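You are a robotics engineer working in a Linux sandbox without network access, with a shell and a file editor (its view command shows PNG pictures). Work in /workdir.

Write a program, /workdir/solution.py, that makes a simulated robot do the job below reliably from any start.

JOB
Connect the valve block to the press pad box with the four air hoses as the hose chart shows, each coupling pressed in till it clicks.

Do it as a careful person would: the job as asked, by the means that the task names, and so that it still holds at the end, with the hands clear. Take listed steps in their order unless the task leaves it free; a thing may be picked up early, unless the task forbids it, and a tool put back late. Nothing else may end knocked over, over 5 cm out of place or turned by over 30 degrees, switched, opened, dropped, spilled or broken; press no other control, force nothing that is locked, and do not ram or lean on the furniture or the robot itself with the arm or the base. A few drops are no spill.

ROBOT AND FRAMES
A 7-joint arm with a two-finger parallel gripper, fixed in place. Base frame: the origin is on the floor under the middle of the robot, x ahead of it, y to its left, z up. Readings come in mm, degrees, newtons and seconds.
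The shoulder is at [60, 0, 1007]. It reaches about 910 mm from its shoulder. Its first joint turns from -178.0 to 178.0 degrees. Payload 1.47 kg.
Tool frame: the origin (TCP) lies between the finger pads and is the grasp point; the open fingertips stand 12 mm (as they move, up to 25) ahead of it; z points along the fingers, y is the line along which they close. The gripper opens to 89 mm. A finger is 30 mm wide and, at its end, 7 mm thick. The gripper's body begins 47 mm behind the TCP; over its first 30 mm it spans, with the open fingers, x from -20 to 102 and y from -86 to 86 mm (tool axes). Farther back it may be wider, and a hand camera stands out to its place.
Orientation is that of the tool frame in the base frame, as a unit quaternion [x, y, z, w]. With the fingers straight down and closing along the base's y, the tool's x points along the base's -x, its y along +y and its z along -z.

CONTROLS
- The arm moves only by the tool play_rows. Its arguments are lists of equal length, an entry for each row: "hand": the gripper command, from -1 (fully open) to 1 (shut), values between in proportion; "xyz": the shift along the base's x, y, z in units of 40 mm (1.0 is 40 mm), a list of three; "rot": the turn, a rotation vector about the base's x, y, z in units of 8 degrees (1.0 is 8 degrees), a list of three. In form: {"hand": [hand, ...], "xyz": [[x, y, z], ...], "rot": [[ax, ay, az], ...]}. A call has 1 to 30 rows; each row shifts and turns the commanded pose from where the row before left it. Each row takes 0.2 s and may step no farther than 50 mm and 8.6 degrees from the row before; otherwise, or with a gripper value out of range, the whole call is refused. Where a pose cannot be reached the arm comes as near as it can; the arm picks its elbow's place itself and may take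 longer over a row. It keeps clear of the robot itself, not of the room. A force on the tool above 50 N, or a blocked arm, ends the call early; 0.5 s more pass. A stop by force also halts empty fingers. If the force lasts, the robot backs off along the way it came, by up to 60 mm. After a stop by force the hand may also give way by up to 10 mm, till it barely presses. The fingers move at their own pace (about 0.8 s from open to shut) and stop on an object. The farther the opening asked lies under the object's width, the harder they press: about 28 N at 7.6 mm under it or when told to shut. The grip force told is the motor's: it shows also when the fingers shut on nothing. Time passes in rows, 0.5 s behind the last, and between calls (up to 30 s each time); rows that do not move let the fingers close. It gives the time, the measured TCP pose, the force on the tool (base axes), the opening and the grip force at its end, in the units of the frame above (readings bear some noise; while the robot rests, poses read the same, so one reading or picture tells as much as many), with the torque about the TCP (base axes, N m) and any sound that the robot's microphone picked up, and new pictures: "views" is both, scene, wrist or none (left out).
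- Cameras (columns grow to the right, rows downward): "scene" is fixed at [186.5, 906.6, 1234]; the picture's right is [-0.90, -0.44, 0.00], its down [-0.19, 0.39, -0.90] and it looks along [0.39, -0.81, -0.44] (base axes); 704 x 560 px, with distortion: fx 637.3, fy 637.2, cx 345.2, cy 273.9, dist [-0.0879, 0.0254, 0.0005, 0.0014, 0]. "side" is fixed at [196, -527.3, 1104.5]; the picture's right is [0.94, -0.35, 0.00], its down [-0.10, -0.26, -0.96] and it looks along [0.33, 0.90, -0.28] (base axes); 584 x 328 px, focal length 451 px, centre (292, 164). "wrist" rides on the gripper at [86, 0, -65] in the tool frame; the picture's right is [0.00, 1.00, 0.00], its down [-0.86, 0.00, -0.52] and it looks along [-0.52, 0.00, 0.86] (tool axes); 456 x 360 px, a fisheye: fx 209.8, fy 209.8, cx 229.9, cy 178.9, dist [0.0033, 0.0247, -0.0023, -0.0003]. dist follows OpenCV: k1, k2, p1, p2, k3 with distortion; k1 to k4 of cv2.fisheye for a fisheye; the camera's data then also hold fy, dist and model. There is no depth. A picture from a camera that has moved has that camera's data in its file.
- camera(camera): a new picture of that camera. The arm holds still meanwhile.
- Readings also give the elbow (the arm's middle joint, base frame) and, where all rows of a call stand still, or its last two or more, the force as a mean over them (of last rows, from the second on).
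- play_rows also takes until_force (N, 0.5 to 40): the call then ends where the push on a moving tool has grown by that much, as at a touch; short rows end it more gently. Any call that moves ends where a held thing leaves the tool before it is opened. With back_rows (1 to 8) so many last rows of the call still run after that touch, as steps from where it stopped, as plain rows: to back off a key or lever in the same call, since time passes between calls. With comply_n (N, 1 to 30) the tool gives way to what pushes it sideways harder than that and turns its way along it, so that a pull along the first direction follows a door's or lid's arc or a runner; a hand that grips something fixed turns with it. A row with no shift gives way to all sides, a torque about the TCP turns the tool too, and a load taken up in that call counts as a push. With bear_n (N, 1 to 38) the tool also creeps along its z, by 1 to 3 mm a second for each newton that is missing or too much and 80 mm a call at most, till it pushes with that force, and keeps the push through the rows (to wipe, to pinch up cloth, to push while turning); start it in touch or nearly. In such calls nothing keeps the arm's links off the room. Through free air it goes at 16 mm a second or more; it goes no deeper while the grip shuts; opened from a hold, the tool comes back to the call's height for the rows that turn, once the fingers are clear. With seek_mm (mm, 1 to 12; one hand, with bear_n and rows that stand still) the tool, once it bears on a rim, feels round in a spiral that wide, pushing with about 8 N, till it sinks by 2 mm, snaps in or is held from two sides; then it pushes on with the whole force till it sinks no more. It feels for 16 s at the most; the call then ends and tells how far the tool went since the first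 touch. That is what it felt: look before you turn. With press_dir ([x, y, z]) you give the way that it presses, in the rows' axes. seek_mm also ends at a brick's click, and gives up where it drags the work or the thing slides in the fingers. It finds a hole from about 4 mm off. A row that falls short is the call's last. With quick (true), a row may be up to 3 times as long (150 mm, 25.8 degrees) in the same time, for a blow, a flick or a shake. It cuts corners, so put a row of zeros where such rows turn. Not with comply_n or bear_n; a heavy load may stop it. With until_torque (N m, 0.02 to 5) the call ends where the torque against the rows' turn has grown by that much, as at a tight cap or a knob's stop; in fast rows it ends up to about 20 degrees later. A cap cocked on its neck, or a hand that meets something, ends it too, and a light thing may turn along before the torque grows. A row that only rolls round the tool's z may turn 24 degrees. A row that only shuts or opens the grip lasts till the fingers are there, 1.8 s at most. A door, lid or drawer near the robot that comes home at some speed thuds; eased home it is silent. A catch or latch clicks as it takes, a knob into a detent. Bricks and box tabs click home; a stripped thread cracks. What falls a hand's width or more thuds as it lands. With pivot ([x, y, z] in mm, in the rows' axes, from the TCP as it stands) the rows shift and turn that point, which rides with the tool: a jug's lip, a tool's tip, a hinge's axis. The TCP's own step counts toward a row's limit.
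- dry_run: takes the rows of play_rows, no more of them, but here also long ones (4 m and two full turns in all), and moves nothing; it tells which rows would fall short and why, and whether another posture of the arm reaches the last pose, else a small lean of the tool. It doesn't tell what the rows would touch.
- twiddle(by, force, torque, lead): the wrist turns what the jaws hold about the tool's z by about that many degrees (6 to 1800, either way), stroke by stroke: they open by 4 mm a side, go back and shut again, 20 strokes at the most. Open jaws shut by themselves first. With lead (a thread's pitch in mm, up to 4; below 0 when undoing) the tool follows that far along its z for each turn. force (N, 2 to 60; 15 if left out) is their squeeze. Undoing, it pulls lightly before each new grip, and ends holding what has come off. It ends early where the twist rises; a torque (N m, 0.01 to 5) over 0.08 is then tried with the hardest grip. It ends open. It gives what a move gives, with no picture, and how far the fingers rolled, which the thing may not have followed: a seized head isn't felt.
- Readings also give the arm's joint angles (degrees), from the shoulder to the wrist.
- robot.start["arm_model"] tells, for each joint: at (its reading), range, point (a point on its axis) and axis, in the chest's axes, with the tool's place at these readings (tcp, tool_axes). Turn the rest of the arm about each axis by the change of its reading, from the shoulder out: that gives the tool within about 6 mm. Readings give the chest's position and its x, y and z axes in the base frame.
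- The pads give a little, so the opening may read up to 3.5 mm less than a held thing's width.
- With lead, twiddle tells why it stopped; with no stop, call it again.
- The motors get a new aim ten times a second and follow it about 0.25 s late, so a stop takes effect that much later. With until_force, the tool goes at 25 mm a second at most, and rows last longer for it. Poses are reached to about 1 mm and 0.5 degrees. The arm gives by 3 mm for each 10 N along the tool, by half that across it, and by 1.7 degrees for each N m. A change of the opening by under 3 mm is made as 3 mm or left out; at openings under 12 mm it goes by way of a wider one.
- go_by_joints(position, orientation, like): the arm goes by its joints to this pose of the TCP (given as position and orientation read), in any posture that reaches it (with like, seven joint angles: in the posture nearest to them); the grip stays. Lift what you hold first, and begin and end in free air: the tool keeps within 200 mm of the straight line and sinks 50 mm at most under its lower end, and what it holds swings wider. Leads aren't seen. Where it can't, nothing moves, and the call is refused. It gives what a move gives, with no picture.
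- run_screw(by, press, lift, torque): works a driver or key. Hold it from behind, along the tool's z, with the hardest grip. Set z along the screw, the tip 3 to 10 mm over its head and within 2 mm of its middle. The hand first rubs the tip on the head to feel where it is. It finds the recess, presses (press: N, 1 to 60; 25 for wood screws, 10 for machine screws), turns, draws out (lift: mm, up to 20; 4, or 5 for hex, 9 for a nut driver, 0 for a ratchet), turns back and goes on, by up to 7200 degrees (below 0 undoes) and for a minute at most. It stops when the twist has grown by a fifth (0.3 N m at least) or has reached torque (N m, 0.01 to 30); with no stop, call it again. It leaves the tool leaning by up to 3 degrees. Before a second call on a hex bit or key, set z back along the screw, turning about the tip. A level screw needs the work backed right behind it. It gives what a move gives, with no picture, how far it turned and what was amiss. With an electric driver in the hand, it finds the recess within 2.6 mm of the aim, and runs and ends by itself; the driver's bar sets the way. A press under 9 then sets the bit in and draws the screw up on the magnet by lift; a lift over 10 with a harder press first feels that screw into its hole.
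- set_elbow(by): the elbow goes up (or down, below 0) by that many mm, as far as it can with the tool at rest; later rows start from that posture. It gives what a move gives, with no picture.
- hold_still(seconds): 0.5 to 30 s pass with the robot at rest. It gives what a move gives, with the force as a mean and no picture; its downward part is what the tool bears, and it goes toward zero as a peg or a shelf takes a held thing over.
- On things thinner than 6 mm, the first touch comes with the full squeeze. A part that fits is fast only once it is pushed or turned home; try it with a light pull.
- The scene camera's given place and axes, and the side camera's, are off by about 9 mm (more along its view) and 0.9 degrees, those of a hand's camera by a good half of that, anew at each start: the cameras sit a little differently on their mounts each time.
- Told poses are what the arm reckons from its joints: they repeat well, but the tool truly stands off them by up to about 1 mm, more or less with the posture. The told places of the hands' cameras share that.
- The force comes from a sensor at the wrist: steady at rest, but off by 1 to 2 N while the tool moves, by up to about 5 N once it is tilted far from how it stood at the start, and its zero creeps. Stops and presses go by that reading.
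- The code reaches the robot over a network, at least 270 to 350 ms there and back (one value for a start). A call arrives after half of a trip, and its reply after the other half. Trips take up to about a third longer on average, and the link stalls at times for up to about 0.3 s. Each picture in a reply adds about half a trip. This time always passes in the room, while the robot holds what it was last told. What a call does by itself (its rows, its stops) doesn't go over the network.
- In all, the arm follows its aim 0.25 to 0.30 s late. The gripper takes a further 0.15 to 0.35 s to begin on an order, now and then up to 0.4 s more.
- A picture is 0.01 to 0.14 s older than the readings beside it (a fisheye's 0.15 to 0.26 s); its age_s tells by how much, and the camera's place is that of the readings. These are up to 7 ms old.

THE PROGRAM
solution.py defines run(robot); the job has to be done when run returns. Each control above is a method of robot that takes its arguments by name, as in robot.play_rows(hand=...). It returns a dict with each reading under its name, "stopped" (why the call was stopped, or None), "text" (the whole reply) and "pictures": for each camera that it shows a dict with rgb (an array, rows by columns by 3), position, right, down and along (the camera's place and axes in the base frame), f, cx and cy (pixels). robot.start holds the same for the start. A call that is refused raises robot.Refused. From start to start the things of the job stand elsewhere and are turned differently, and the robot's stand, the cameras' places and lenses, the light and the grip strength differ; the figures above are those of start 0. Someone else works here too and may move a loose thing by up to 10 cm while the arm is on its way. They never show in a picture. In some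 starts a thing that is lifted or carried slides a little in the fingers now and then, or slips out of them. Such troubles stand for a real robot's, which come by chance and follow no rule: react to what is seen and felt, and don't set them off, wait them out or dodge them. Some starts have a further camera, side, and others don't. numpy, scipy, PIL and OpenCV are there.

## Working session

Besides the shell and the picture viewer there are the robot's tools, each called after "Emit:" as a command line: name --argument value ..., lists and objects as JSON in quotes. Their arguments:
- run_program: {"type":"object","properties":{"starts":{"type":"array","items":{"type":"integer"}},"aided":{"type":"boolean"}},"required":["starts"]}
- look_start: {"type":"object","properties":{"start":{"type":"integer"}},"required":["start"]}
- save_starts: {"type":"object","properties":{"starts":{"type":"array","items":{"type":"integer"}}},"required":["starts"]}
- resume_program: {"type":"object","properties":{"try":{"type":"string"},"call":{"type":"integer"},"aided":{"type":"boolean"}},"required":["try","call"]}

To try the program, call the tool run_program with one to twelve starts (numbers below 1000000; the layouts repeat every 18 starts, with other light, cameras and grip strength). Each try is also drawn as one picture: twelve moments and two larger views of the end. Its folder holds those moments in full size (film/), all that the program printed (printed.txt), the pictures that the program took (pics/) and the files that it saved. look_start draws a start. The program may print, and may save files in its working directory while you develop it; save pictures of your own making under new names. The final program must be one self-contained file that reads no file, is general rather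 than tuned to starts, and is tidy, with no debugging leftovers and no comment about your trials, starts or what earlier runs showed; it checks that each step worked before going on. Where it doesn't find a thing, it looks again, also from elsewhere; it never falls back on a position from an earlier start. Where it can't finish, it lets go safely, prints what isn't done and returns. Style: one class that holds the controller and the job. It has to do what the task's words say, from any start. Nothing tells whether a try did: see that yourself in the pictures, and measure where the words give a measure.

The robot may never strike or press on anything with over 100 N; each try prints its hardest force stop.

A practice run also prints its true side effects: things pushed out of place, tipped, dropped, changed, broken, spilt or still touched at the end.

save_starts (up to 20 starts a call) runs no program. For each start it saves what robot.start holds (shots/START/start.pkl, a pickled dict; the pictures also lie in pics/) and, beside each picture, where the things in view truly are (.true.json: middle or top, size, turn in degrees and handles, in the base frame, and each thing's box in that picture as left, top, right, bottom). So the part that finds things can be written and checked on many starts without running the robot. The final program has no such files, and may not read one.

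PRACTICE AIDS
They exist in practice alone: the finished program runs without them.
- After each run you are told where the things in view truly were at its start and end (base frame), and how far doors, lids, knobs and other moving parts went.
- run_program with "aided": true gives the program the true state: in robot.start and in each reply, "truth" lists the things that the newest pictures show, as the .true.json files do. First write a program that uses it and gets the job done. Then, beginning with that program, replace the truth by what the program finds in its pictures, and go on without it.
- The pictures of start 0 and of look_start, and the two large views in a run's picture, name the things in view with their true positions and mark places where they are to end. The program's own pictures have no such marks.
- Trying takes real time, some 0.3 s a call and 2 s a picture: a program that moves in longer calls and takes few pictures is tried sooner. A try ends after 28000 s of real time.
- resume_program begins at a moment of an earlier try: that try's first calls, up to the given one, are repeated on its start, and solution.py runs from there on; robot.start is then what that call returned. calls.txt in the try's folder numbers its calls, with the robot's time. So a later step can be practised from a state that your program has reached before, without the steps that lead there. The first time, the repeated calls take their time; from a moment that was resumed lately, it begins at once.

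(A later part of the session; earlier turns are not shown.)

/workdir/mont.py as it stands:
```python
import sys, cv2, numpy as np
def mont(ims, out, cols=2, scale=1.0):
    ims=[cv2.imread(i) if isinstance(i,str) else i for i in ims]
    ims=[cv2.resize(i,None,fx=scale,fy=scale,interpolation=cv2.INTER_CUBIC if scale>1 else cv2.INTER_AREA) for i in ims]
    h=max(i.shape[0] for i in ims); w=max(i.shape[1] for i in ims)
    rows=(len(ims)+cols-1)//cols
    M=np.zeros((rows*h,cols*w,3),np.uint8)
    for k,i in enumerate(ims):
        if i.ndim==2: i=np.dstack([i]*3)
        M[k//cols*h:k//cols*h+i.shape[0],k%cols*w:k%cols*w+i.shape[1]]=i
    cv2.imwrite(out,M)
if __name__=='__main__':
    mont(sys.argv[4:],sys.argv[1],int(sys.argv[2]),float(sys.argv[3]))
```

```bash
cd /workdir && cat src/60_plug.py dev.py exp.py
```

```text
    # ------------------------------------------------------------------ plugging in

    def way_in(self, label):
        """The level direction in which the hand comes at a port."""
        back = heading_of(self.box_frame(VALVES if label in VALVES else CUSHIONS)[1][:, 0])
        return level(back + np.clip((heading_of(self.ports[label]) - back) / 2, -15, 15))

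    @staticmethod
    def slid(hold, shifts, tilts):
        """The seats and axes of a coupling that has slid and turned between the pads by these mm and degrees."""
        axes = Rotation.from_rotvec(np.outer(tilts, [0, 1, 0]), degrees=True).apply(hold[1])
        return hold[0] - 24 * (hold[1] - axes) + shifts[:, None] * np.cross(axes, [0, 1, 0]), axes

    def see_hold(self, view, hold):
        """How a coupling lies between the fingers: so that its parts divide the picture into the evenest patches."""
        eye = (self.camera_pose(view)[0] - view["place"]) @ view["axes"]
        rear = hold[0] + self.scale * SLEEVE_END * hold[1]
        down, across = np.mgrid[-8:22:0.45, -5.6:5.7:0.8]
        window = rear + down[..., None] * unit(np.cross(rear - eye, [0, 1, 0])) + across[..., None] * [0, 1, 0]
        tones = np.sqrt(self.sample(view, view["rgb"].astype(np.float32), view["place"] + window @ view["axes"].T))
        tones = (tones - 0.6 * tones.mean(-1, keepdims=True)).reshape(-1, 3)
        tones -= tones.mean(0)
        rays = (window - eye).reshape(-1, 3)
        shifts, tilts = np.mgrid[-5:5.1:0.3, -21:21.1:1].reshape(2, -1)
        seats, axes = self.slid(hold, shifts, tilts)
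        near = np.cross(axes, [0, 1, 0])
        rims = []
        for along, radius in ((BOOT_END, NIPPLE_RADIUS), (SLEEVE_END, BOOT_RADIUS), (SLEEVE_END, SLEEVE_RADIUS),
                              (NUT_END, SLEEVE_RADIUS), (0, NUT_RADIUS)):
            centres = seats + self.scale * along * axes - eye
            depth = (centres * axes).sum(1, keepdims=True) / (axes @ rays.T)
            down = depth * (near @ rays.T) - (centres * near).sum(1, keepdims=True)
            inside = np.hypot(down, depth * rays[:, 1] + eye[1]) < self.scale * radius
            rims.append((inside, down < 0, np.abs(depth * rays[:, 1] + eye[1]) < self.scale * radius))
        parts = [inside | above & within for inside, above, within in rims]
        patches = np.select([*parts[:2], rims[2][0], rims[2][1], *parts[3:]], range(1, 7))
        explained = sum((((patches == i) @ tones) ** 2).sum(1) / ((patches == i).sum(1) + 1) for i in range(7))
        misfit = np.log(1 - explained / (tones ** 2).sum())
        best = np.argmin(misfit + 0.0005 * tilts ** 2 + 0.01 * shifts ** 2)
        self.note("hold", round(shifts[best], 1), tilts[best], round(misfit[best], 2), round(np.median(misfit), 2))
        return seats[best], axes[best]

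    def load(self, force, shift=(0.0, 0.0, 0.0)):
        """Shifts the commanded pose by what the arm gives between the force felt and the one wanted."""
        at, _, points, pivots = self.forward(self.joints[None])
        levers = np.cross(pivots[0], at - points[0])
        excess = self.force - self.tare - force * UP
        give = JOINT_GIVE * levers @ (excess * [0.5, 0.5, 1])
        self.play([give @ levers + HAND_GIVE * excess + shift, np.zeros(3)], [np.degrees(give @ pivots[0]), np.zeros(3)])

    def unload(self):
        for _ in range(4):
            if np.linalg.norm(self.force - self.tare) > 2.5:
                self.load(0)

    def stir(self, radius):
        """Moves the tool round a small level circle."""
        path = [np.zeros(3)] + [radius * level(45 * i) for i in range(9)] + [np.zeros(3)]
        self.play(np.diff(path, axis=0))

    def bear_down(self, point, anchor, forces, floor):
        """Presses down harder and harder, with a point of the tool kept over the anchor, till a click or the floor."""
        for force in forces:
            offset = self.place + self.axes @ point - anchor
            self.note("  bear", offset, self.force - self.tare, self.gap, self.clicked)
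            if self.clicked or offset[2] < floor:
                break
            self.load(force, -0.8 * offset * [1, 1, 0])
            if not self.clicked and force in forces[1::2]:
                self.stir(min(force / 9, 3.5))
        self.note("  bore", self.place + self.axes @ point - anchor, self.force - self.tare, self.gap, self.clicked)

    def carry(self, hold, label):
        """Takes the held coupling to before its port, pointing down. Where the hose snags, it tries a higher way."""
        way = self.way_in(label)
        postures = self.postures(*self.hand_pose(hold, self.ports[label], -UP, way))
        if not len(postures):
            return False
        posture = min(postures, key=lambda joints: self.strain(joints) + np.abs(joints - self.joints).sum() / 200)
        place, axes = self.hand_pose(hold, self.ports[label] - 100 * way + 60 * UP, unit(-UP - 0.45 * way), way)
        self.give_way(self.glide(self.place + 15 * UP, step=5, until_force=2 * SNAG_FORCE))
        self.ease(self.place - 30 * self.axes[:, 2])
        for front, height in ((0, 0), (70, 0), (0, 80), (40, 150)):
            self.ease(self.raised(110 + height))
            self.ease(self.place + max(110 + front - self.bench_axes(self.place)[0], 0) * level(self.facing))
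            if not self.holds_coupling():
                break
            self.travel(place - front * way + height * UP, axes, posture, wary=True)
            if np.linalg.norm(np.cross(self.place - place, way)[2]) < 60 and self.travel(place, axes, posture, wary=True):
                return True
        return False

    def height_over(self, hold, label):
        return (self.place + self.axes @ hold[0] - self.ports[label])[2]

    def feel_in(self, hold, label):
        """Sets the nipple down where the port should be and leans on it. Tells whether it sank in."""
        port, way = self.ports[label], self.way_in(label)
        self.look()
        self.tare, self.clicked = self.force, False
        self.glide(*self.hand_pose(hold, port + 3 * UP, -UP, way), step=2, until_force=3)
        self.load(4)
        touch = self.height_over(hold, label)
        self.stir(1.8)
        self.load(6)
        self.note("  in", self.place + self.axes @ hold[0] - port, self.force - self.tare, round(touch, 1))
        self.bear_down(hold[0], port, (11,), 1.0)
        if touch - self.height_over(hold, label) > 0.7 or touch < 9:
            self.bear_down(hold[0], port, (13, 14), 1.0)
        height = self.height_over(hold, label)
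        if self.clicked or height < max(5.5, touch - 3.5):
            return True
        self.unload()
        self.glide(self.place + (touch + 6 - height) * UP, step=4, until_force=2 * SNAG_FORCE)
        return False

    def insert(self, hold, label):
        """Puts the held coupling's nipple into its port. Gives how it proved to lie in the hand, or None."""
        for side in (25, -25, 40):
            port, way = self.ports[label], self.way_in(label)
            self.ease(*self.hand_pose(hold, port - 55 * way + side * np.cross(UP, way) + 35 * UP, -UP, way))
            view = self.classify(self.look())
            rings = self.follow_box(VALVES if label in VALVES else CUSHIONS, [view])
            if label in rings and np.linalg.norm(self.ports[label] - port) < 5:
                break
        seen = self.see_hold(view, hold)
        astray = (seen[0] - hold[0] + NIPPLE_END * (seen[1] - hold[1])) @ np.cross([0, 1, 0], hold[1])
        if abs(astray) > 2.8 or seen[1] @ hold[1] < 0.996:
            hold, astray = seen, -astray
        over, way = self.ports[label] + (self.scale * NIPPLE_END + 6) * UP, self.way_in(label)
        steps = np.copysign(1, astray) * np.array([0, 1, -1, 2, -2])
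        self.ease(*self.hand_pose(hold, over - 35 * way + 2 * UP, -UP, way))
        for guess in zip(*self.slid(hold, -0.8 * steps, 4 * steps)):
            self.held = guess
            if not (self.holds_coupling() and any(self.ease(*self.hand_pose(guess, over + more * UP, -UP, way)) for more in (0, 8))):
                break
            if self.feel_in(guess, label):
                return guess
        return None

    def press_home(self, hold, label):
        """Presses a coupling that is in its port till it clicks: first by its sleeve, then by its shoulder."""
        self.bear_down(hold[0], self.ports[label], (18, 21, 24, 27, 30), 1.0)
        self.unload()
        corner = np.array([-15.0, 0.0, 23.0])
        shoulder = self.ports[label] - self.scale * SLEEVE_END * UP
        if not self.clicked:
            self.grip(28)
            self.ease(shoulder + 10 * UP - self.axes @ corner)
            self.grip(10.5)
            self.settle()
            self.glide(shoulder - self.axes @ corner, step=2, until_force=3)
            self.bear_down(corner, shoulder, (8, 18, 24, 29, 34, 38, 41, 42), -3.0)
            self.unload()

    def withdraw(self):
        """Lets go at a port and takes the hand out from under the hoses."""
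        self.let_go()
        self.look()
        self.ease(self.place + 90 * level(self.facing) + 30 * UP, tool_frame(heading_of(self.axes[:, 1]) + 90, 45))

    def plug(self, coupling, grasp, cloud, label):
        """Takes a coupling up and plugs it into its port. Tells whether it stands in the port."""
        hold = self.pick(coupling, grasp, cloud)
        if hold is None:
            return False
        self.tag, self.held = "held", hold
        seat = self.insert(hold, label) if self.carry(hold, label) else None
        if seat is None:
            self.note("put down", self.gap)
            self.put_down(coupling["colour"], hold, cloud)
            return False
        self.press_home(seat, label)
        self.seated[label] = self.clicked
        self.pressed_again.discard(label)
        self.withdraw()
        return True

    def press_again(self, label):
        """Goes back to a coupling that may not be home and presses it once more."""
        self.pressed_again.add(label)
        hold = self.hold_of(PITCHES[0][0], 10)
        place, axes = self.hand_pose(hold, self.ports[label] + 6 * UP, -UP, self.way_in(label))
        self.grip(28)
        for posture in self.postures(place, axes)[:1]:
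            if self.come_down(place - 110 * axes[:, 2], axes, posture):
                self.follow_box(VALVES if label in VALVES else CUSHIONS, [self.classify(self.look())])
                if self.ease(*self.hand_pose(hold, self.ports[label] + 6 * UP, -UP, self.way_in(label))):
                    self.settle()
                    self.tare, self.clicked = self.force, False
                    self.grip(0)
                    self.press_home(hold, label)
                    self.seated[label] |= self.clicked
                self.withdraw()

    # ------------------------------------------------------------------ laying a hose's end out

    def put_down(self, colour, hold, cloud):
        """Lays the end of a hose that the fingers hold on a free part of the bench near by."""
        if self.gap > 3:
            spots = self.bench_points(*np.mgrid[100:161:15, -200:201:15], 0).reshape(-1, 3)
            others = cloud[0][(cloud[1] != COLOURS.index(colour)) & (self.bench_axes(cloud[0])[:, 0] > 45)]
            merits = np.minimum(cKDTree(others[:, :2]).query(spots[:, :2], 6)[0][:, -1], 70)
            merits -= 0.3 * abs(np.linalg.norm((spots - self.place)[:, :2], axis=1) - 70) + self.random.uniform(0, 10, len(spots))
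            for label in set(CHART[colour]) & set(self.seated):
                merits -= np.maximum(np.linalg.norm(spots - self.ports[label], axis=1) - 300, 0)
            spot = spots[merits.argmax()]
            self.ease(self.place - 30 * self.axes[:, 2] + 20 * UP)
            self.ease(self.raised(100))
            place, axes = self.hand_pose(hold, spot + 16 * UP, np.sign(hold[1][0]) * level(self.heading()), -UP)
            self.ease(np.r_[spot[:2], self.place[2]], axes)
            self.ease(np.r_[self.place[:2], place[2]])
        self.let_go()

    def tug_spots(self, colour, couplings, cloud):
        """Stretches of a hose near its free end, each in the form of a coupling that points to that end."""
        points = cloud[0][cloud[1] == COLOURS.index(colour)]
        fixed = next((self.ports[label] for label in CHART[colour] if label in self.seated), self.middle)
        front, left, height = self.bench_axes(points).T
        if couplings:
            remoteness = cKDTree([coupling["seat"] for coupling in couplings]).query(points)[0]
            usable = (remoteness > 60) & (remoteness < 200)
        else:
            remoteness = -np.linalg.norm(points - fixed, axis=1)
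            usable = (height < 160) & (self.fixture_distance(points) > 15)
        usable &= (front < 235) & (abs(left) < 340) & (np.linalg.norm(points - fixed - 60 * UP, axis=1) > 50)
        spots = [(coupling["seat"] + along * coupling["axis"], coupling["axis"]) for coupling in couplings for along in (8, -19, -50)]
        for i in np.argsort(remoteness):
            if usable[i] and len(spots) < 10:
                gaps = np.linalg.norm(points - points[i], axis=1)
                near = gaps < 20
                usable &= gaps > 10
                offsets = points[near] - points[near].mean(0)
                _, spreads, ways = np.linalg.svd(offsets / np.sqrt(near.sum()), full_matrices=False)
                if near.sum() > 11 and spreads[0] > max(8.5, 2 * spreads[1]):
                    spots.append((points[near].mean(0), np.copysign(1, -remoteness[near] @ offsets @ ways[0]) * ways[0]))
                    usable &= gaps > 25
        return [{"colour": colour, "seat": np.r_[point[:2], max(point[2], self.bench + 5)] + 19 * axis, "axis": axis}
                for point, axis in spots]

    def tug(self, spot, grasp, cloud):
        """Takes a hose by a stretch near its free end and lays that end out on the open bench."""
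        self.grip(30)
        if not self.come_down(grasp["place"] - 90 * grasp["axes"][:, 2], grasp["axes"], grasp["posture"]):
            return False
        gap = next((gap for gap in (32, 27) if self.hand_room(grasp["place"], grasp["axes"], gap) > 0.5), 21)
        if not self.close_on(grasp, gap) or self.gap < 3:
            self.let_go()
            return False
        self.put_down(spot["colour"], grasp["hold"], cloud)
        return True



import pickle, time, traceback
np.set_printoptions(precision=1, suppress=True, linewidth=200, legacy='1.25')
class Dev(HoseJob):
    def __init__(self, robot):
        self.log = []; self.trace = []; self.notes = []; self.scenes = []
        cam = robot.camera
        class Proxy:
            def __getattr__(p, name): return getattr(robot, name)
            def camera(p, **kw):
                r = cam(**kw); self.truth = r.get('truth'); return r
        super().__init__(Proxy())
    def look(self):
        v = super().look()
        v.update(t=self.reply['t'], joints=self.joints, truth=self.truth, hold=getattr(self, 'held', None), tag=getattr(self, 'tag', ''), ports=dict(self.ports), seated=dict(self.seated))
        self.log.append(dict(v))
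        return v
    def scan(self, *a, **k):
        r = super().scan(*a, **k); self.snap()
        return r
    def snap(self):
        self.note('scene', len(self.scenes)); self.snapped = self.reply['t']
        self.scenes.append(cv2.imencode('.jpg', self.robot.camera(camera='scene')['pictures']['scene']['rgb'][..., ::-1])[1])
    def give_way(self, stopped):
        if stopped and 'force' in stopped and self.reply['t'] > getattr(self, 'snapped', -99) + 20: self.snap()
        super().give_way(stopped)
    def read(self, r):
        super().read(r)
        if r.get('heard') not in (None, 'snap'): self.note('HEARD', r['heard'])
        if r.get('stopped') and 'changed by' not in r['stopped']: self.note('STOPPED', r['stopped'][:150])
        return r
    def play(self, shifts, turns=None, **o):
        a = (self.place, self.axes, self.force, self.joints)
        stopped = super().play(shifts, turns, **o); r = self.reply
        self.trace.append((r['t'], np.sum(shifts, 0), None if turns is None else np.sum(turns, 0), len(shifts), o, a, (self.place, self.axes, self.force, r['torque'], self.gap, r.get('heard'))))
        return stopped
    def note(self, *a):
        self.notes.append('[%d|%d] ' % (self.reply['t'], len(self.log)) + ' '.join(map(str, a)))
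    def dump(self):
        st = {k: v for k, v in self.__dict__.items() if k not in ('robot', 'reply')}
        pickle.dump(st, open('log.pkl', 'wb'))
        open('notes.txt', 'w').write('\n'.join(self.notes) + '\n')
        T = {(t['name'], tuple(t['centre'])) for v in self.log[-4:] for t in v['truth'] or [] if 'coupl' in t['name']}
        ok = [l for l, p in self.ports.items() if any(HOSE_AT[l] in n and np.linalg.norm(np.array(c) - p - 12.3 * UP) < 3 for n, c in T)]
        print(sum(self.seated.values()), 'clicked', len(ok), 'true;', ' '.join(n.split()[3] + ('' if n.split()[4][0] == 'T' else '!') for n in self.notes if 'RESULT' in n), __import__('resource').getrusage(0).ru_maxrss // 1024)
def run(robot):
    j = Dev(robot); j.limit = 15
    try:
        j.connect()
    except Exception:
        print(traceback.format_exc()[-300:])
    finally:
        j.dump()
```

```bash
cd /workdir && cat src/20_cam.py src/30_ports.py src/40_see.py; cat nt.sh
```

```text
    # ------------------------------------------------------------------ the hand camera

    def look(self):
        """A picture of the hand camera, taken at rest."""
        self.settle()
        view = dict(self.robot.camera(camera="wrist")["pictures"]["wrist"])
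        told = np.column_stack([view["right"], view["down"], view["along"]])
        view.update(told=Rotation.from_matrix(told).as_matrix(), place=self.place, axes=self.axes, gap=self.gap)
        return view

    def camera_pose(self, view):
        """The camera's place and axes, corrected for how it sits on its mount."""
        turn = Rotation.from_rotvec(self.mount_error[3:], degrees=True).as_matrix()
        return view["position"] + view["told"] @ self.mount_error[:3], view["told"] @ turn

    def project(self, view, points):
        """Where points of the base frame show in a picture (column, row)."""
        eye, axes = self.camera_pose(view)
        local = (points - eye) @ axes
        radius = np.hypot(local[..., 0], local[..., 1]) + 1e-9
        angle = np.minimum(np.arctan2(radius, local[..., 2]), 1.6)
        bent = angle * np.polyval(np.r_[view["dist"][::-1], 1.0], angle ** 2) / radius
        return local[..., :2] * bent[..., None] * [view["f"], view["fy"]] + [view["cx"], view["cy"]]

    def sample(self, view, image, points, blend=cv2.INTER_LINEAR):
        """The values of an image of this view at a 2D array of points."""
        return cv2.remap(image, self.project(view, points).astype(np.float32), None, blend)

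    @staticmethod
    def view_place(target, axes, distance):
        """The tool's place from which the camera sees the target just clear of the fingers."""
        return target - axes @ (np.array([86.0, 0.0, -64.0]) + distance * unit([-0.31, 0.0, 0.95]))

    # ------------------------------------------------------------------ ports

    def ring_scores(self, view, centre, reach, pitch=1.0):
        """A level grid round the centre, and how much each point looks like a brass ring with a dark hole."""
        offsets = np.meshgrid(*[np.arange(-r, r + pitch, pitch) for r in reach], 0.0, indexing="ij")
        grid = centre + np.stack(offsets, -1)[:, :, 0]
        red, green, blue = cv2.split(self.sample(view, view["rgb"].astype(np.float32), grid, cv2.INTER_CUBIC))
        tone = np.dstack([(red + green + blue) * 0.2, red - blue, red - green])
        span = int(13 / pitch)
        radius = pitch * np.hypot(*np.mgrid[-span:span + 1, -span:span + 1])
        zones = [(zone / zone.sum()).astype(np.float32)
                 for zone in (radius < 2.5, abs(radius - 6.5) < 1.5, abs(radius - 11.75) < 1.25)]
        hole, ring, ground = [cv2.filter2D(tone, -1, zone) for zone in zones]
        ring_spread, ground_spread = [cv2.filter2D((tone ** 2).sum(-1), -1, zone) - (mean ** 2).sum(-1)
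                                      for zone, mean in zip(zones[1:], (ring, ground))]
        inner = (ring - hole)[..., 0] + 0.5 * (ring - hole)[..., 1]
        outer = np.maximum((ring - ground)[..., 1], 0) + 0.5 * np.maximum((ring - ground)[..., 0], 0)
        return grid, np.sqrt(np.maximum(inner, 0) * outer / (ring_spread + 0.3 * ground_spread + 16))

    def ring_centre(self, view, guess, reach):
        """The middle of the ring near the guess, at its height, or None if no ring shows there."""
        grid, scores = self.ring_scores(view, guess, (reach + 13, reach + 13))
        grid, scores = grid[13:-13, 13:-13], scores[13:-13, 13:-13]
        if scores.max() < 1.8:
            return None
        rough = grid[np.unravel_index(scores.argmax(), scores.shape)]
        offsets = np.dstack([*np.mgrid[-11:11.1:0.5, -11:11.1:0.5], np.zeros((45, 45))])
        inside = np.linalg.norm(offsets, axis=-1) < 11
        colours = self.sample(view, view["rgb"].astype(np.float32), rough + offsets, cv2.INTER_CUBIC)[inside]

        def misfit(x):
            radius = np.linalg.norm(offsets[inside][:, :2] - x[:2], axis=1)
            zones = np.c_[np.ones_like(radius), np.tanh((radius[:, None] - x[2:4]) / x[4])]
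            return (zones @ np.linalg.lstsq(zones, colours, rcond=None)[0] - colours).ravel()

        fit = least_squares(misfit, [0.0, 0.0, 3.7, 9.0, 0.8], bounds=([-3, -3, 2, 7, 0.2], [3, 3, 5.5, 11, 3]))
        return rough + [*fit.x[:2], 0.0]

    def port_rows(self, view):
        """The rows of four evenly spaced rings in a picture, labelled by their pitch, from left to right."""
        grid, scores = self.ring_scores(view, np.r_[view["place"][:2] + [60, 0], BENCH_SEARCH_HEIGHT], (260, 520))
        peaks = (scores == ndimage.maximum_filter(scores, 15)) & (scores > 1.2)
        rings, marks = grid[peaks], scores[peaks]
        best = {}
        for left, right in itertools.permutations(rings, 2):
            gaps = np.linalg.norm(np.linspace(left, right, 4)[:, None] - rings, axis=-1)
            if left[1] < right[1] or gaps.min(1).max() > 3.5:
                continue
            for labels, pitch in ((VALVES, VALVE_PITCH), (CUSHIONS, CUSHION_PITCH)):
                mark = marks[gaps.argmin(1)].sum()
                if abs(np.linalg.norm(left - right) / 3 / pitch - 1) < 0.115 and mark > best.get(labels, (7,))[0]:
                    best[labels] = mark, rings[gaps.argmin(1)]
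        return {label: ring for labels, (_, row) in best.items() for label, ring in zip(labels, row)}

    def adjust(self, sightings):
        """Fits the ports' places and the camera's seat on its mount to all sightings of the ports."""
        def misfit(x):
            self.mount_error = x[:6]
            for labels, row in ((VALVES, x[6:15]), (CUSHIONS, x[15:24])):
                self.ports.update({label: np.r_[row[2 * i:2 * i + 2], row[8]] for i, label in enumerate(labels)})
            errors = [self.project(view, self.ports[label]) - pixel for view, label, pixel in sightings]
            return np.r_[np.ravel(errors) / 0.3, x[:3] / 5, x[3:6] / 0.6, (x[6:] - guess[6:]) / 30]

        guess = np.concatenate([self.mount_error] + [
            np.r_[np.ravel([self.ports[label][:2] for label in labels]), self.ports[labels[0]][2]]
            for labels in (VALVES, CUSHIONS)])
        misfit(least_squares(misfit, guess, loss="soft_l1", f_scale=2.0).x)

    def sight_ports(self, view, reach):
        eye, _ = self.camera_pose(view)
        steep = [label for label, port in self.ports.items() if unit(eye - port)[2] > 0.45]
        rings = [(label, self.ring_centre(view, self.ports[label], reach)) for label in steep]
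        return [(view, label, self.project(view, ring)) for label, ring in rings if ring is not None]

    def measure_bench(self):
        """Derives the parts' scale, the bench's height and the way the boxes face from the ports."""
        spans = [np.linalg.norm(self.ports[labels[0]] - self.ports[labels[3]]) for labels in (VALVES, CUSHIONS)]
        self.scale = sum(spans) / 3 / (VALVE_PITCH + CUSHION_PITCH)
        self.middle = np.mean(list(self.ports.values()), 0)
        self.bench = self.middle[2] - PORT_HEIGHT * self.scale
        self.facing = heading_of(np.cross(UP, self.ports[VALVES[0]] - self.ports[CUSHIONS[3]])) % 360

    def survey(self):
        """Finds the eight ports and calibrates the hand camera on them."""
        views = []
        for x, y, heading in ((560, 170, 170), (540, 380, 180), (580, -30, 160), (470, 250, 170), (620, 100, 200)):
            if self.travel(np.array([x, y, 1020.0]), tool_frame(heading, 0)):
                views.append(self.look())
                self.ports = {**self.port_rows(views[-1]), **self.ports}
            if len(self.ports) == 8:
                break
        else:
            raise RuntimeError("the ports of the two boxes were not found")
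        sightings = [sighting for view in views for sighting in self.sight_ports(view, 16)]
        self.measure_bench()
        for labels, turn, lean, distance in ((CUSHIONS, -90, 40, 210), (VALVES, -90, 20, 200), (VALVES, -20, -25, 200),
                                             (CUSHIONS, 20, -25, 200), (CUSHIONS, 90, 20, 200), (VALVES, 90, 25, 200)):
            axes = tool_frame(self.facing + turn, lean)
            if self.travel(self.view_place(self.box_frame(labels)[0], axes, distance), axes):
                views.append(self.look())
                sightings += self.sight_ports(views[-1], 18)
                self.adjust(sightings)
                self.measure_bench()

    def follow_box(self, labels, views):
        """Finds a box anew by the rings of its empty ports. Gives the labels of the rings that show."""
        middle, axes = self.box_frame(labels)
        ports = np.array([self.ports[label] for label in labels])
        others = np.array([port for label, port in self.ports.items() if label not in labels])
        rings = []
        for view in sorted(views, key=lambda view: np.linalg.norm(view["position"] - middle)):
            grid, scores = self.ring_scores(view, middle, (160, 240))
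            for peak in grid[(scores == ndimage.maximum_filter(scores, 15)) & (scores > 1.8)]:
                fresh = np.linalg.norm(np.vstack([others, *rings]) - peak, axis=1).min() > 20
                if fresh and unit(view["position"] - peak)[2] > 0.55:
                    ring = self.ring_centre(view, peak, 2)
                    rings += [] if ring is None else [ring]
        if not rings:
            return []
        tree, empty = cKDTree(rings), np.array([label not in self.seated for label in labels])
        turns = Rotation.from_rotvec(np.outer(np.arange(-30, 30.1, 0.5), UP), degrees=True).as_matrix()
        guesses = np.vstack([ports[None]] + [ring + (ports - port) @ turns for ring in rings for port in ports[empty]])
        moved = np.linalg.norm(guesses - ports, axis=-1).mean(1)
        merits = ramp(tree.query(guesses[:, empty])[0], 6, 1).sum(1) - moved / 160 - (moved > 115)
        for i in np.flatnonzero(~empty):
            traits = self.coupling_traits(views, HOSE_AT[labels[i]], guesses[:, i], np.tile(-UP, (len(guesses), 1)), 1.6)
            merits += ramp(traits.mean(1), 0.25, 0.5)
        best = guesses[merits.argmax()]
        gaps, nearest = tree.query(best)
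        seen = (gaps < 4) & empty
        self.note("box", labels[0], len(rings), (gaps < 4).astype(int), round(merits.max(), 1), (best - ports).mean(0))
        if seen.any():
            best = best + (tree.data[nearest] - best)[seen].mean(0)
            self.ports.update(zip(labels, np.where(seen[:, None], tree.data[nearest], best)))
        return [label for label, gap in zip(labels, gaps) if gap < 4]

    # ------------------------------------------------------------------ colours

    def bench_points(self, front, left, height):
        """Points given by how far they lie before and left of the middle of the ports, and over the bench."""
        local = np.stack(np.broadcast_arrays(front, left, height), -1)
        return np.r_[self.middle[:2], self.bench] + local @ np.array([level(self.facing), level(self.facing - 90), UP])

    def bench_axes(self, points):
        """How far points lie before and left of the middle of the ports, and over the bench."""
        return (points - np.r_[self.middle[:2], self.bench]) @ np.array([level(self.facing), level(self.facing - 90), UP]).T

    def open_field(self, view, margin=2):
        """1 where a picture shows the room, 0 where the hand or the rim of the lens hides it."""
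        height, width = view["rgb"].shape[:2]
        rows, columns = np.mgrid[:height, :width]
        hidden = (np.hypot(columns - view["cx"], rows - view["cy"]) > 1.09 * view["f"]).astype(np.uint8)
        for block in (*self.finger_blocks(view["gap"]), BODY_BLOCKS[0]):
            pixels = self.project(view, view["place"] + self.block_points([block], 12) @ view["axes"].T)
            cv2.fillConvexPoly(hidden, cv2.convexHull(np.round(pixels).astype(np.int32)), 1)
        return 1 - cv2.dilate(hidden, np.ones((2 * margin + 1,) * 2, np.uint8)).astype(np.float32)

    def classify(self, view):
        """Adds to a view how much each pixel has each hose's colour. Brass counts as yellow."""
        view["open"] = self.open_field(view)
        spots = self.bench_points(*np.mgrid[50:220:6, -360:360:6], 0)
        greys = self.sample(view, view["rgb"], spots)[self.sample(view, view["open"], spots) > 0.9]
        self.grey = np.median(greys, 0).astype(np.float32) if len(greys) > 300 else self.grey
        colour = view["rgb"].astype(np.float32) / self.grey
        hue, _, value = cv2.split(cv2.cvtColor(colour, cv2.COLOR_RGB2HSV))
        tint = (value - colour.min(-1)) / (value + 0.15)
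        vivid = ramp(tint, 0.12, 0.48)
        red = vivid * ramp(abs((hue + 180) % 360 - 180), 26, 16)
        blue = vivid * ramp(abs(hue - 218), 45, 25)
        yellow = vivid * ramp(abs(hue - 45), 27, 17)
        glint = ramp(value / (cv2.medianBlur(view["rgb"][..., 0], 21) / self.grey[0] + 1e-3), 1.08, 1.2) * ramp(value, 1.05, 1.15)
        glint *= ramp(cv2.blur(yellow, (9, 9)), 0.04, 0.12) * np.maximum(ramp(tint, 0.04, 0.12), ramp(view["rgb"][..., 0], 225, 245))
        green = ramp(colour[..., 1] - colour[..., ::2].max(-1), 0.03, 0.07)
        size = int(40 * view["f"] / (self.camera_pose(view)[0][2] - self.bench)) | 1
        ground = cv2.morphologyEx(np.minimum(cv2.blur(value, (3, 3)), 1), cv2.MORPH_CLOSE, np.ones((size, size), np.uint8))
        dark = ramp(value / (ground + 1e-3), 0.8, 0.55)
        black = dark * ramp(tint, 0.3, 0.17) * (1 - green)
        view["classes"] = np.dstack([red, blue, np.maximum(yellow, glint * (1 - red)), black, dark]).astype(np.float32)
        solid = (view["classes"][..., :4] > 0.5).astype(np.uint8)
        broad = cv2.morphologyEx(solid, cv2.MORPH_OPEN, cv2.getStructuringElement(cv2.MORPH_ELLIPSE, (size, size)))
        view["tinted"] = view["classes"][..., :4].sum(-1) > 0.4
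        view["slender"] = solid > cv2.dilate(broad, np.ones((7, 7), np.uint8))
        return view

    def in_sight(self, view, points):
        """1 for the points that neither the hand nor a box hides in a view."""
        rays = self.camera_pose(view)[0] - points
        rise = np.clip((self.middle[2] - 2 - points[..., 2]) / np.maximum(rays[..., 2], 1), 0, 1)
        return self.sample(view, view["open"], points) * (self.fixture_distance(points + rays * rise[..., None]) > 0)

    def hose_points(self, views, points):
        """Those of the points that show in one hose's colour in all views, and the colours' numbers."""
        votes = np.zeros((len(points), 4), np.uint8)
        for view in views:
            columns, rows = np.round(self.project(view, points)).astype(int).T
            framed = (rows >= 0) & (rows < view["open"].shape[0]) & (columns >= 0) & (columns < view["open"].shape[1])
            rows, columns = rows * framed, columns * framed
            seen = framed & (view["open"][rows, columns] > 0)
            low = seen & (points[:, 2] < self.middle[2]) & (self.bench_axes(points)[:, 0] < 70)
            if low.any():
                seen[low] = self.in_sight(view, points[None, low])[0] > 0
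            votes += view["slender"][rows, columns] & seen[:, None]
            keep = ~seen | view["tinted"][rows, columns]
            points, votes = points[keep], votes[keep]
        keep = (votes.max(1) >= max(2, len(views) - 1)) & (self.fixture_distance(points) > 1.5)
        return points[keep], votes[keep].argmax(1)

    def hose_cloud(self, views, layers):
        """The same for a whole grid, given layer by layer."""
        return tuple(map(np.concatenate, zip(*(self.hose_points(views, layer.reshape(-1, 3)) for layer in layers))))

    # ------------------------------------------------------------------ couplings

    @staticmethod
    def coupling_marks():
        """Spots on and beside a coupling, and what a picture shows there.

        Each is (trait, place along, place across, radius of the part, step along, step across, class, weight).
        The steps are in edge widths. Class 0 is the hose's own colour, 1 brass and 2 anything dark.
        """
        marks = []

        def edge(trait, along, across, radius, outward, kind, weight):
            marks.append((trait, along, across, radius, -outward[0], -outward[1], kind, weight))
            marks.append((trait, along, across, radius, *outward, kind, -weight))

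        for side in (-1, 1):
            for along in (-11, -16, -22, -27):
                marks.append((0, along, 3.5 * side, SLEEVE_RADIUS, 0, 0, 0, 1 / 8))
                edge(1, along, SLEEVE_RADIUS * side, 0, (0, side), 0, 1 / 8)
            marks += [(2, NUT_END / 2, across * side, NUT_RADIUS, 0, 0, 1, 1 / 4) for across in (1.5, 5)]
            edge(3, NUT_END / 2, NUT_RADIUS * side, 0, (0, side), 1, 1 / 4)
            edge(3, 0, 5.6 * side, NUT_RADIUS, (1, 0), 1, 1 / 4)
            for along in (5, 9):
                edge(4, along, NIPPLE_RADIUS * side, 0, (0, side), 1, 1 / 5)
            edge(5, SLEEVE_END + 1.5, 6.3 * side, SLEEVE_RADIUS, (-1, 0), 0, 1 / 2)
            marks.append((6, SLEEVE_END - 4.5, 1.5 * side, BOOT_RADIUS, 0, 0, 2, 1 / 2))
            for across in (1.5, 5):
                marks.append((7, NUT_END, across * side, SLEEVE_RADIUS, -1, 0, 0, 1 / 8))
                marks.append((7, NUT_END, across * side, SLEEVE_RADIUS, 1, 0, 1, 1 / 8))
        edge(4, NIPPLE_END, 0, 0, (1, 0), 1, 1 / 5)
        for beyond in (5, 9, 13):
            marks += [(8, BOOT_END - beyond, 0, 0, 0, 0, 0, 1 / 3), (8, NIPPLE_END + beyond, 0, 0, 0, 0, 0, -1 / 4)]
        return np.array(marks).T

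    def coupling_traits(self, views, colour, seats, axes, edge):
        """How well each trait of a coupling shows in the views, from 0 to 1, for an array of poses."""
        trait, along, across, radius, step_along, step_across, kind, weight = self.coupling_marks()
        channel = np.array([COLOURS.index(colour), COLOURS.index("yellow"), len(COLOURS)])[kind.astype(int)]
        bulge = self.scale * np.sqrt(np.maximum(radius ** 2 - across ** 2, 0))
        shoulder = np.where(np.isin(trait, (3, 5)), np.sign(along - NUT_END), 0)
        member = trait[:, None] == np.arange(9)
        total = shown = 0
        for view in views:
            rays = self.camera_pose(view)[0] - seats + 12 * axes
            width = edge * np.linalg.norm(rays, axis=1, keepdims=True) / view["f"]
            sides = unit(np.cross(axes, rays))
            # Where a shoulder faces the camera, the far side of its rim makes the outline.
            toward = np.where((rays * axes).sum(1, keepdims=True) * shoulder > 0, -bulge, bulge)
            points = (seats[:, None] + (self.scale * along + width * step_along)[..., None] * axes[:, None]
                      + (self.scale * across + width * step_across)[..., None] * sides[:, None]
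                      + toward[..., None] * np.cross(sides, axes)[:, None])
            pixels = self.project(view, points).astype(np.float32)
            seen = cv2.remap(view["open"], pixels, None, cv2.INTER_LINEAR)
            values = cv2.remap(view["classes"], pixels, None, cv2.INTER_LINEAR)[:, np.arange(len(channel)), channel]
            total = total + ((seen * values + (1 - seen) * 0.35 * (weight > 0)) * weight) @ member / width
            shown = shown + 1 / width
        return total / shown

    def fit_coupling(self, views, colour, seat, axis, spread=(3.0, 0.2)):
        """The pose near the given one that explains the views best, as a coupling record."""
        state = np.r_[seat - 12 * axis, axis]
        cloud = self.random.normal(size=(160, 6)) * np.repeat(spread, 3)
        for edge in np.linspace(2.0, 1.1, 12):
            trials = state + cloud
            axes = unit(trials[:, 3:])
            marks = self.coupling_traits(views, colour, trials[:, :3] + 12 * axes, axes, edge).mean(1)
            best = np.c_[trials[:, :3], axes][np.argsort(-marks)[:16]]
            cloud = self.random.normal(size=(160, 16)) @ (best - state) / 4.2
            state = best.mean(0)
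        axis = unit(state[3:])
        seat = state[:3] + 12 * axis
        traits = self.coupling_traits(views, colour, seat[None], axis[None], 1.5)[0]
        if abs(state[2] - self.bench - SLEEVE_RADIUS) < spread[0] + 1 and abs(axis[2]) < spread[1]:
            axis = unit(axis * [1, 1, 0.3])
            seat = np.r_[state[:2], self.bench + self.scale * SLEEVE_RADIUS + 0.2] + 12 * axis
        return {"colour": colour, "seat": seat, "axis": axis, "mark": traits.mean(), "traits": traits}

    def find_couplings(self, views, cloud, colour):
        """The couplings of one colour in a cloud of hose points, the clearest first."""
        points = cloud[0][cloud[1] == COLOURS.index(colour)]
        if not len(points):
            return []
        bulk = cKDTree(points).query_ball_point(points, 9.0, return_length=True)
        bulk *= 1 + 4 * (cKDTree(cloud[0][cloud[1] == COLOURS.index("yellow")]).query(points)[0] < 17)
        turns = np.arange(150)
        rise = 1 - (2 * turns + 1) / len(turns)
        axes = np.c_[np.sqrt(1 - rise ** 2)[:, None] * np.c_[np.cos(2.4 * turns), np.sin(2.4 * turns)], rise]
        guesses = []
        while bulk.max() >= 12 and len(guesses) < 60:
            centre = points[bulk.argmax()]
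            bulk[np.linalg.norm(points - centre, axis=1) < 7] = 0
            near = [view for view in views if self.in_sight(view, centre[None, None] + 4 * UP)[0, 0] > 0.5]
            if len(near) > 1:
                seats = centre - (NUT_END + SLEEVE_END) / 2 * axes
                marks = self.coupling_traits(near, colour, seats, axes, 2.0).mean(1)
                guesses.append((marks.max(), near, seats[marks.argmax()], axes[marks.argmax()]))
        tried, found = [], []
        for _, near, seat, axis in sorted(guesses, key=lambda guess: -guess[0]):
            if len(tried) < 6 and all(np.linalg.norm(seat - 19 * axis - self.sleeve(other)) > 13 for other in tried):
                fits = [self.fit_coupling(near, colour, *pose) for pose in ((seat, axis), (seat + SLEEVE_END * axis, -axis))]
                tried.append(max(fits, key=lambda coupling: coupling["mark"]))
        for coupling in sorted(tried, key=lambda coupling: -coupling["mark"]):
            if all(np.linalg.norm(self.sleeve(coupling) - self.sleeve(other)) > 12 for other in found):
                found.append(coupling)
        return found

    def sleeve(self, coupling):
        """The middle of a coupling's sleeve."""
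        return coupling["seat"] + self.scale * (NUT_END + SLEEVE_END) / 2 * coupling["axis"]

# nt.sh RUN START [from to]: condensed notes
grep -v "  bear\|  option\|  spot\|\] down\|\] gap 1[45]\|  bore\|  in \|\] hold" /workdir/runs/0$1_start$2/notes.txt | grep -v "box.*\[ *-\?[01]\.[0-9]\? \+-\?[01]\.[0-9]\? \+-\?0\. *\]" | awk -F'[][|]' -v a=${3:-0} -v b=${4:-99999} '$2>=a&&$2<=b' | sed -E 's/stopped in row [0-9]+://; s/the force on the tool changed by.*/F/; s/ +/ /g; s/(gap [0-9.]+).*/\1/; s/(wiggled [^]]*\]).*/\1/; s/([0-9]{2})\.[0-9]?/\1/g; s/HELD BACK/HB/; s/RESULT /=/; s/scene /#/; /#/!s/^\[[0-9|]+\] //' | cut -c1-${W:-110} | awk '{printf "%s%s", $0, (/^=/ ? "\n" : "; ")}'
```

```bash
cd /workdir && python t18.py; ls v | head -50; cat t18.py; cat scenes.py; cat off.py
```

```text
a.png
sc0.png
sc1.png
sc2.png
wr.png
import pickle,json,glob,cv2,numpy as np
from mont import mont
ims=[]
for n in range(18):
    s=pickle.load(open(f'shots/{n}/start.pkl','rb')); v=s['pictures']['scene']
    T=json.load(open(glob.glob(f'shots/{n}/pics/*scene*.true.json')[0])); T=T if isinstance(T,list) else T['things']
    C=np.array([t['centre'] for t in T if 'coupl' in t['name']]); z=np.median(C[:,2])-3
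    m=C.mean(0)+[150,0,0]
    u,w=np.meshgrid(np.arange(-560,560,1.8),np.arange(-30,380,1.8))
    P=np.dstack([m[0]-w,m[1]-u,0*u+z])-v['position']
    L=P@np.array([v['right'],v['down'],v['along']]).T
    px=cv2.projectPoints(L.reshape(-1,3),np.zeros(3),np.zeros(3),np.array([[v['f'],0,v['cx']],[0,v.get('fy',v['f']),v['cy']],[0,0,1]]),np.array(v.get('dist',[0]*5),float))[0].reshape(*u.shape,2)
    im=cv2.remap(v['rgb'][...,::-1].copy(),px.astype(np.float32),None,cv2.INTER_CUBIC); cv2.putText(im,str(n),(3,20),0,.7,(0,255,0),2); ims.append(im)
mont(ims,'v/a.png',3)
"""scenes.py [wWIDTH] [nCOLS] RUN_START idx|all ...: scene pictures cropped to the bench"""
import sys,pickle,cv2,numpy as np
from mont import mont
ims=[];cols=4;W=450
for x in sys.argv[1:]:
    if x[0]=='w': W=int(x[1:]); continue
    if x[0]=='n': cols=int(x[1:]); continue
    if '_' in x:
        r,n=x.split('_'); L=pickle.load(open(f'runs/{int(r):03d}_start{n}/log.pkl','rb')); S=L['scenes']; nm=x
        v=L.get('scene_cam') or pickle.load(open(f'shots/{n}/start.pkl','rb'))['pictures']['scene']; a=np.radians(L['facing']); c,s=np.cos(a),np.sin(a)
        P=np.r_[L['middle'][:2],L['bench']]+np.array([(250,330,0),(250,-380,0),(-80,300,0),(-80,-300,0),(0,150,250),(0,-200,250)])@np.array([(c,s,0),(s,-c,0),(0,0,1)])
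        Q=(P-v['position'])@np.array([v['right'],v['down'],v['along']]).T; px=Q[:,:2]/Q[:,2:]*v['f']+[v['cx'],v['cy']]
        m=(px.min(0)+px.max(0))/2; k=W/max(np.ptp(px,axis=0)*[1,1.25]); continue
    for i in (range(len(S)) if x=='all' else [int(x)]):
        im=cv2.warpAffine(cv2.imdecode(S[i],1),np.array([[k,0,W/2-k*m[0]],[0,k,W*.4-k*m[1]]]),(W,int(W*.8)),flags=cv2.INTER_CUBIC); cv2.putText(im,f'{nm}:{i}',(2,14),0,.55,(0,255,0),2); ims.append(im)
mont(ims,'v/a.png',cols)
"""offline helpers: load a logged state into a HoseJob built from the current sources"""
import glob, pickle, time, sys
exec(''.join(open(f).read() for f in sorted(glob.glob('/workdir/src/*.py'))))
from mont import mont
np.set_printoptions(precision=2, suppress=True, linewidth=200, legacy="1.25")
def load(path):
    class R: start = pickle.load(open('/workdir/shots/4/start.pkl', 'rb'))
    j = HoseJob(R)
    j.__dict__.update(pickle.load(open(path, 'rb')))
    return j
def up(im, k=2): return cv2.resize(im, None, fx=k, fy=k, interpolation=cv2.INTER_CUBIC)
def cls(v): return np.clip((v['classes']@np.array([(0,0,255),(255,80,0),(0,220,255),(255,255,255)]))*v['open'][...,None]+(1-v['open'][...,None])*[0,60,0],0,255).astype(np.uint8)
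HoseJob.note = lambda self, *a: print(*a)
def draw_hold(j, v, hold, k=5, box=(180,190,265,280)):
    im=up(np.clip(np.sqrt(v['rgb'][box[1]:box[3],box[0]:box[2],::-1]/255.)*290,0,255).astype(np.uint8),k)
    s,a=hold; n=np.cross(a,[0,-1,0]); t=np.radians(np.arange(0,360,15))[:,None]
    for al,r in ((0,6.9),(-8,7.7),(-30,7.7),(-30,4.3),(-37,4.3)):
        P=s+j.scale*(al*a+r*(np.cos(t)*n+np.sin(t)*[0,1,0]))
        for p in j.project(v,v['place']+P@v['axes'].T):
            cv2.circle(im,tuple(((p-box[:2]+.5)*k).astype(int).tolist()),1,(0,255,0) if al in(0,-37) else (255,0,255),-1)
    return im
def draw_coupling(j, v, c, k=5, half=36):
    m=j.project(v,c['seat']-12*c['axis']).round().astype(int); o=m-half
    im=cv2.warpAffine(v['rgb'][...,::-1],np.array([[k,0,-k*o[0]],[0,k,-k*o[1]]],float),(2*half*k,)*2,flags=cv2.INTER_CUBIC)
    a=c['axis']; ray=j.camera_pose(v)[0]-c['seat']; s=unit(np.cross(a,ray)); n=np.cross(s,a); t=np.radians(np.arange(-90,91,30))[:,None]
    for al,r in ((NIPPLE_END,3.2),(0,6.9),(NUT_END,7.7),(SLEEVE_END,7.7),(BOOT_END,4.3)):
        for p in j.project(v,c['seat']+j.scale*(al*a+r*(np.cos(t)*n+np.sin(t)*s))):
            cv2.circle(im,tuple(((p-o)*k).round().astype(int).tolist()),1,(0,255,0),-1)
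    return im
def truth_c(v,p): return min((np.array(t['centre']) for t in v['truth'] if 'coupl' in t['name']),key=lambda c:np.linalg.norm(c-p))
def scans(j):
    out=[]
    for i,v in enumerate(j.log):
        if v['tag']=='scan':
            if out and out[-1][-1]==i-1 and len(out[-1])<4: out[-1].append(i)
            else: out.append([i])
    return out
def at_scan(x):
    nm,k=x.split(':'); r,n=nm.split('_'); j=load(f'/workdir/runs/{int(r):03d}_start{n}/log.pkl'); I=scans(j)[int(k)]
    j.ports,j.seated=dict(j.log[I[0]]['ports']),dict(j.log[I[0]]['seated']); v=j.log[I[-1]]; j.place,j.axes,j.joints=v['place'],v['axes'],v['joints']
    return j,[j.classify(dict(j.log[i])) for i in I]
def draw_cloud(j,cloud):
    im=np.full((520,700,3),200,np.uint8); B=j.bench_axes(cloud[0]); col=np.array([(0,0,255),(255,80,0),(0,200,255),(0,0,0)])
    for b,k in zip(B,cloud[1]):
        u=int(350-b[1]*.7)
        for w in (int(200-b[2]*.7),int(300+b[0]*.7)): cv2.circle(im,(u,w),1,col[k].tolist(),-1)
    for b in j.bench_axes(np.array(list(j.ports.values()))):
        for w in (int(200-b[2]*.7),int(300+b[0]*.7)): cv2.circle(im,(int(350-b[1]*.7),w),4,(0,150,0),1)
    return im
```

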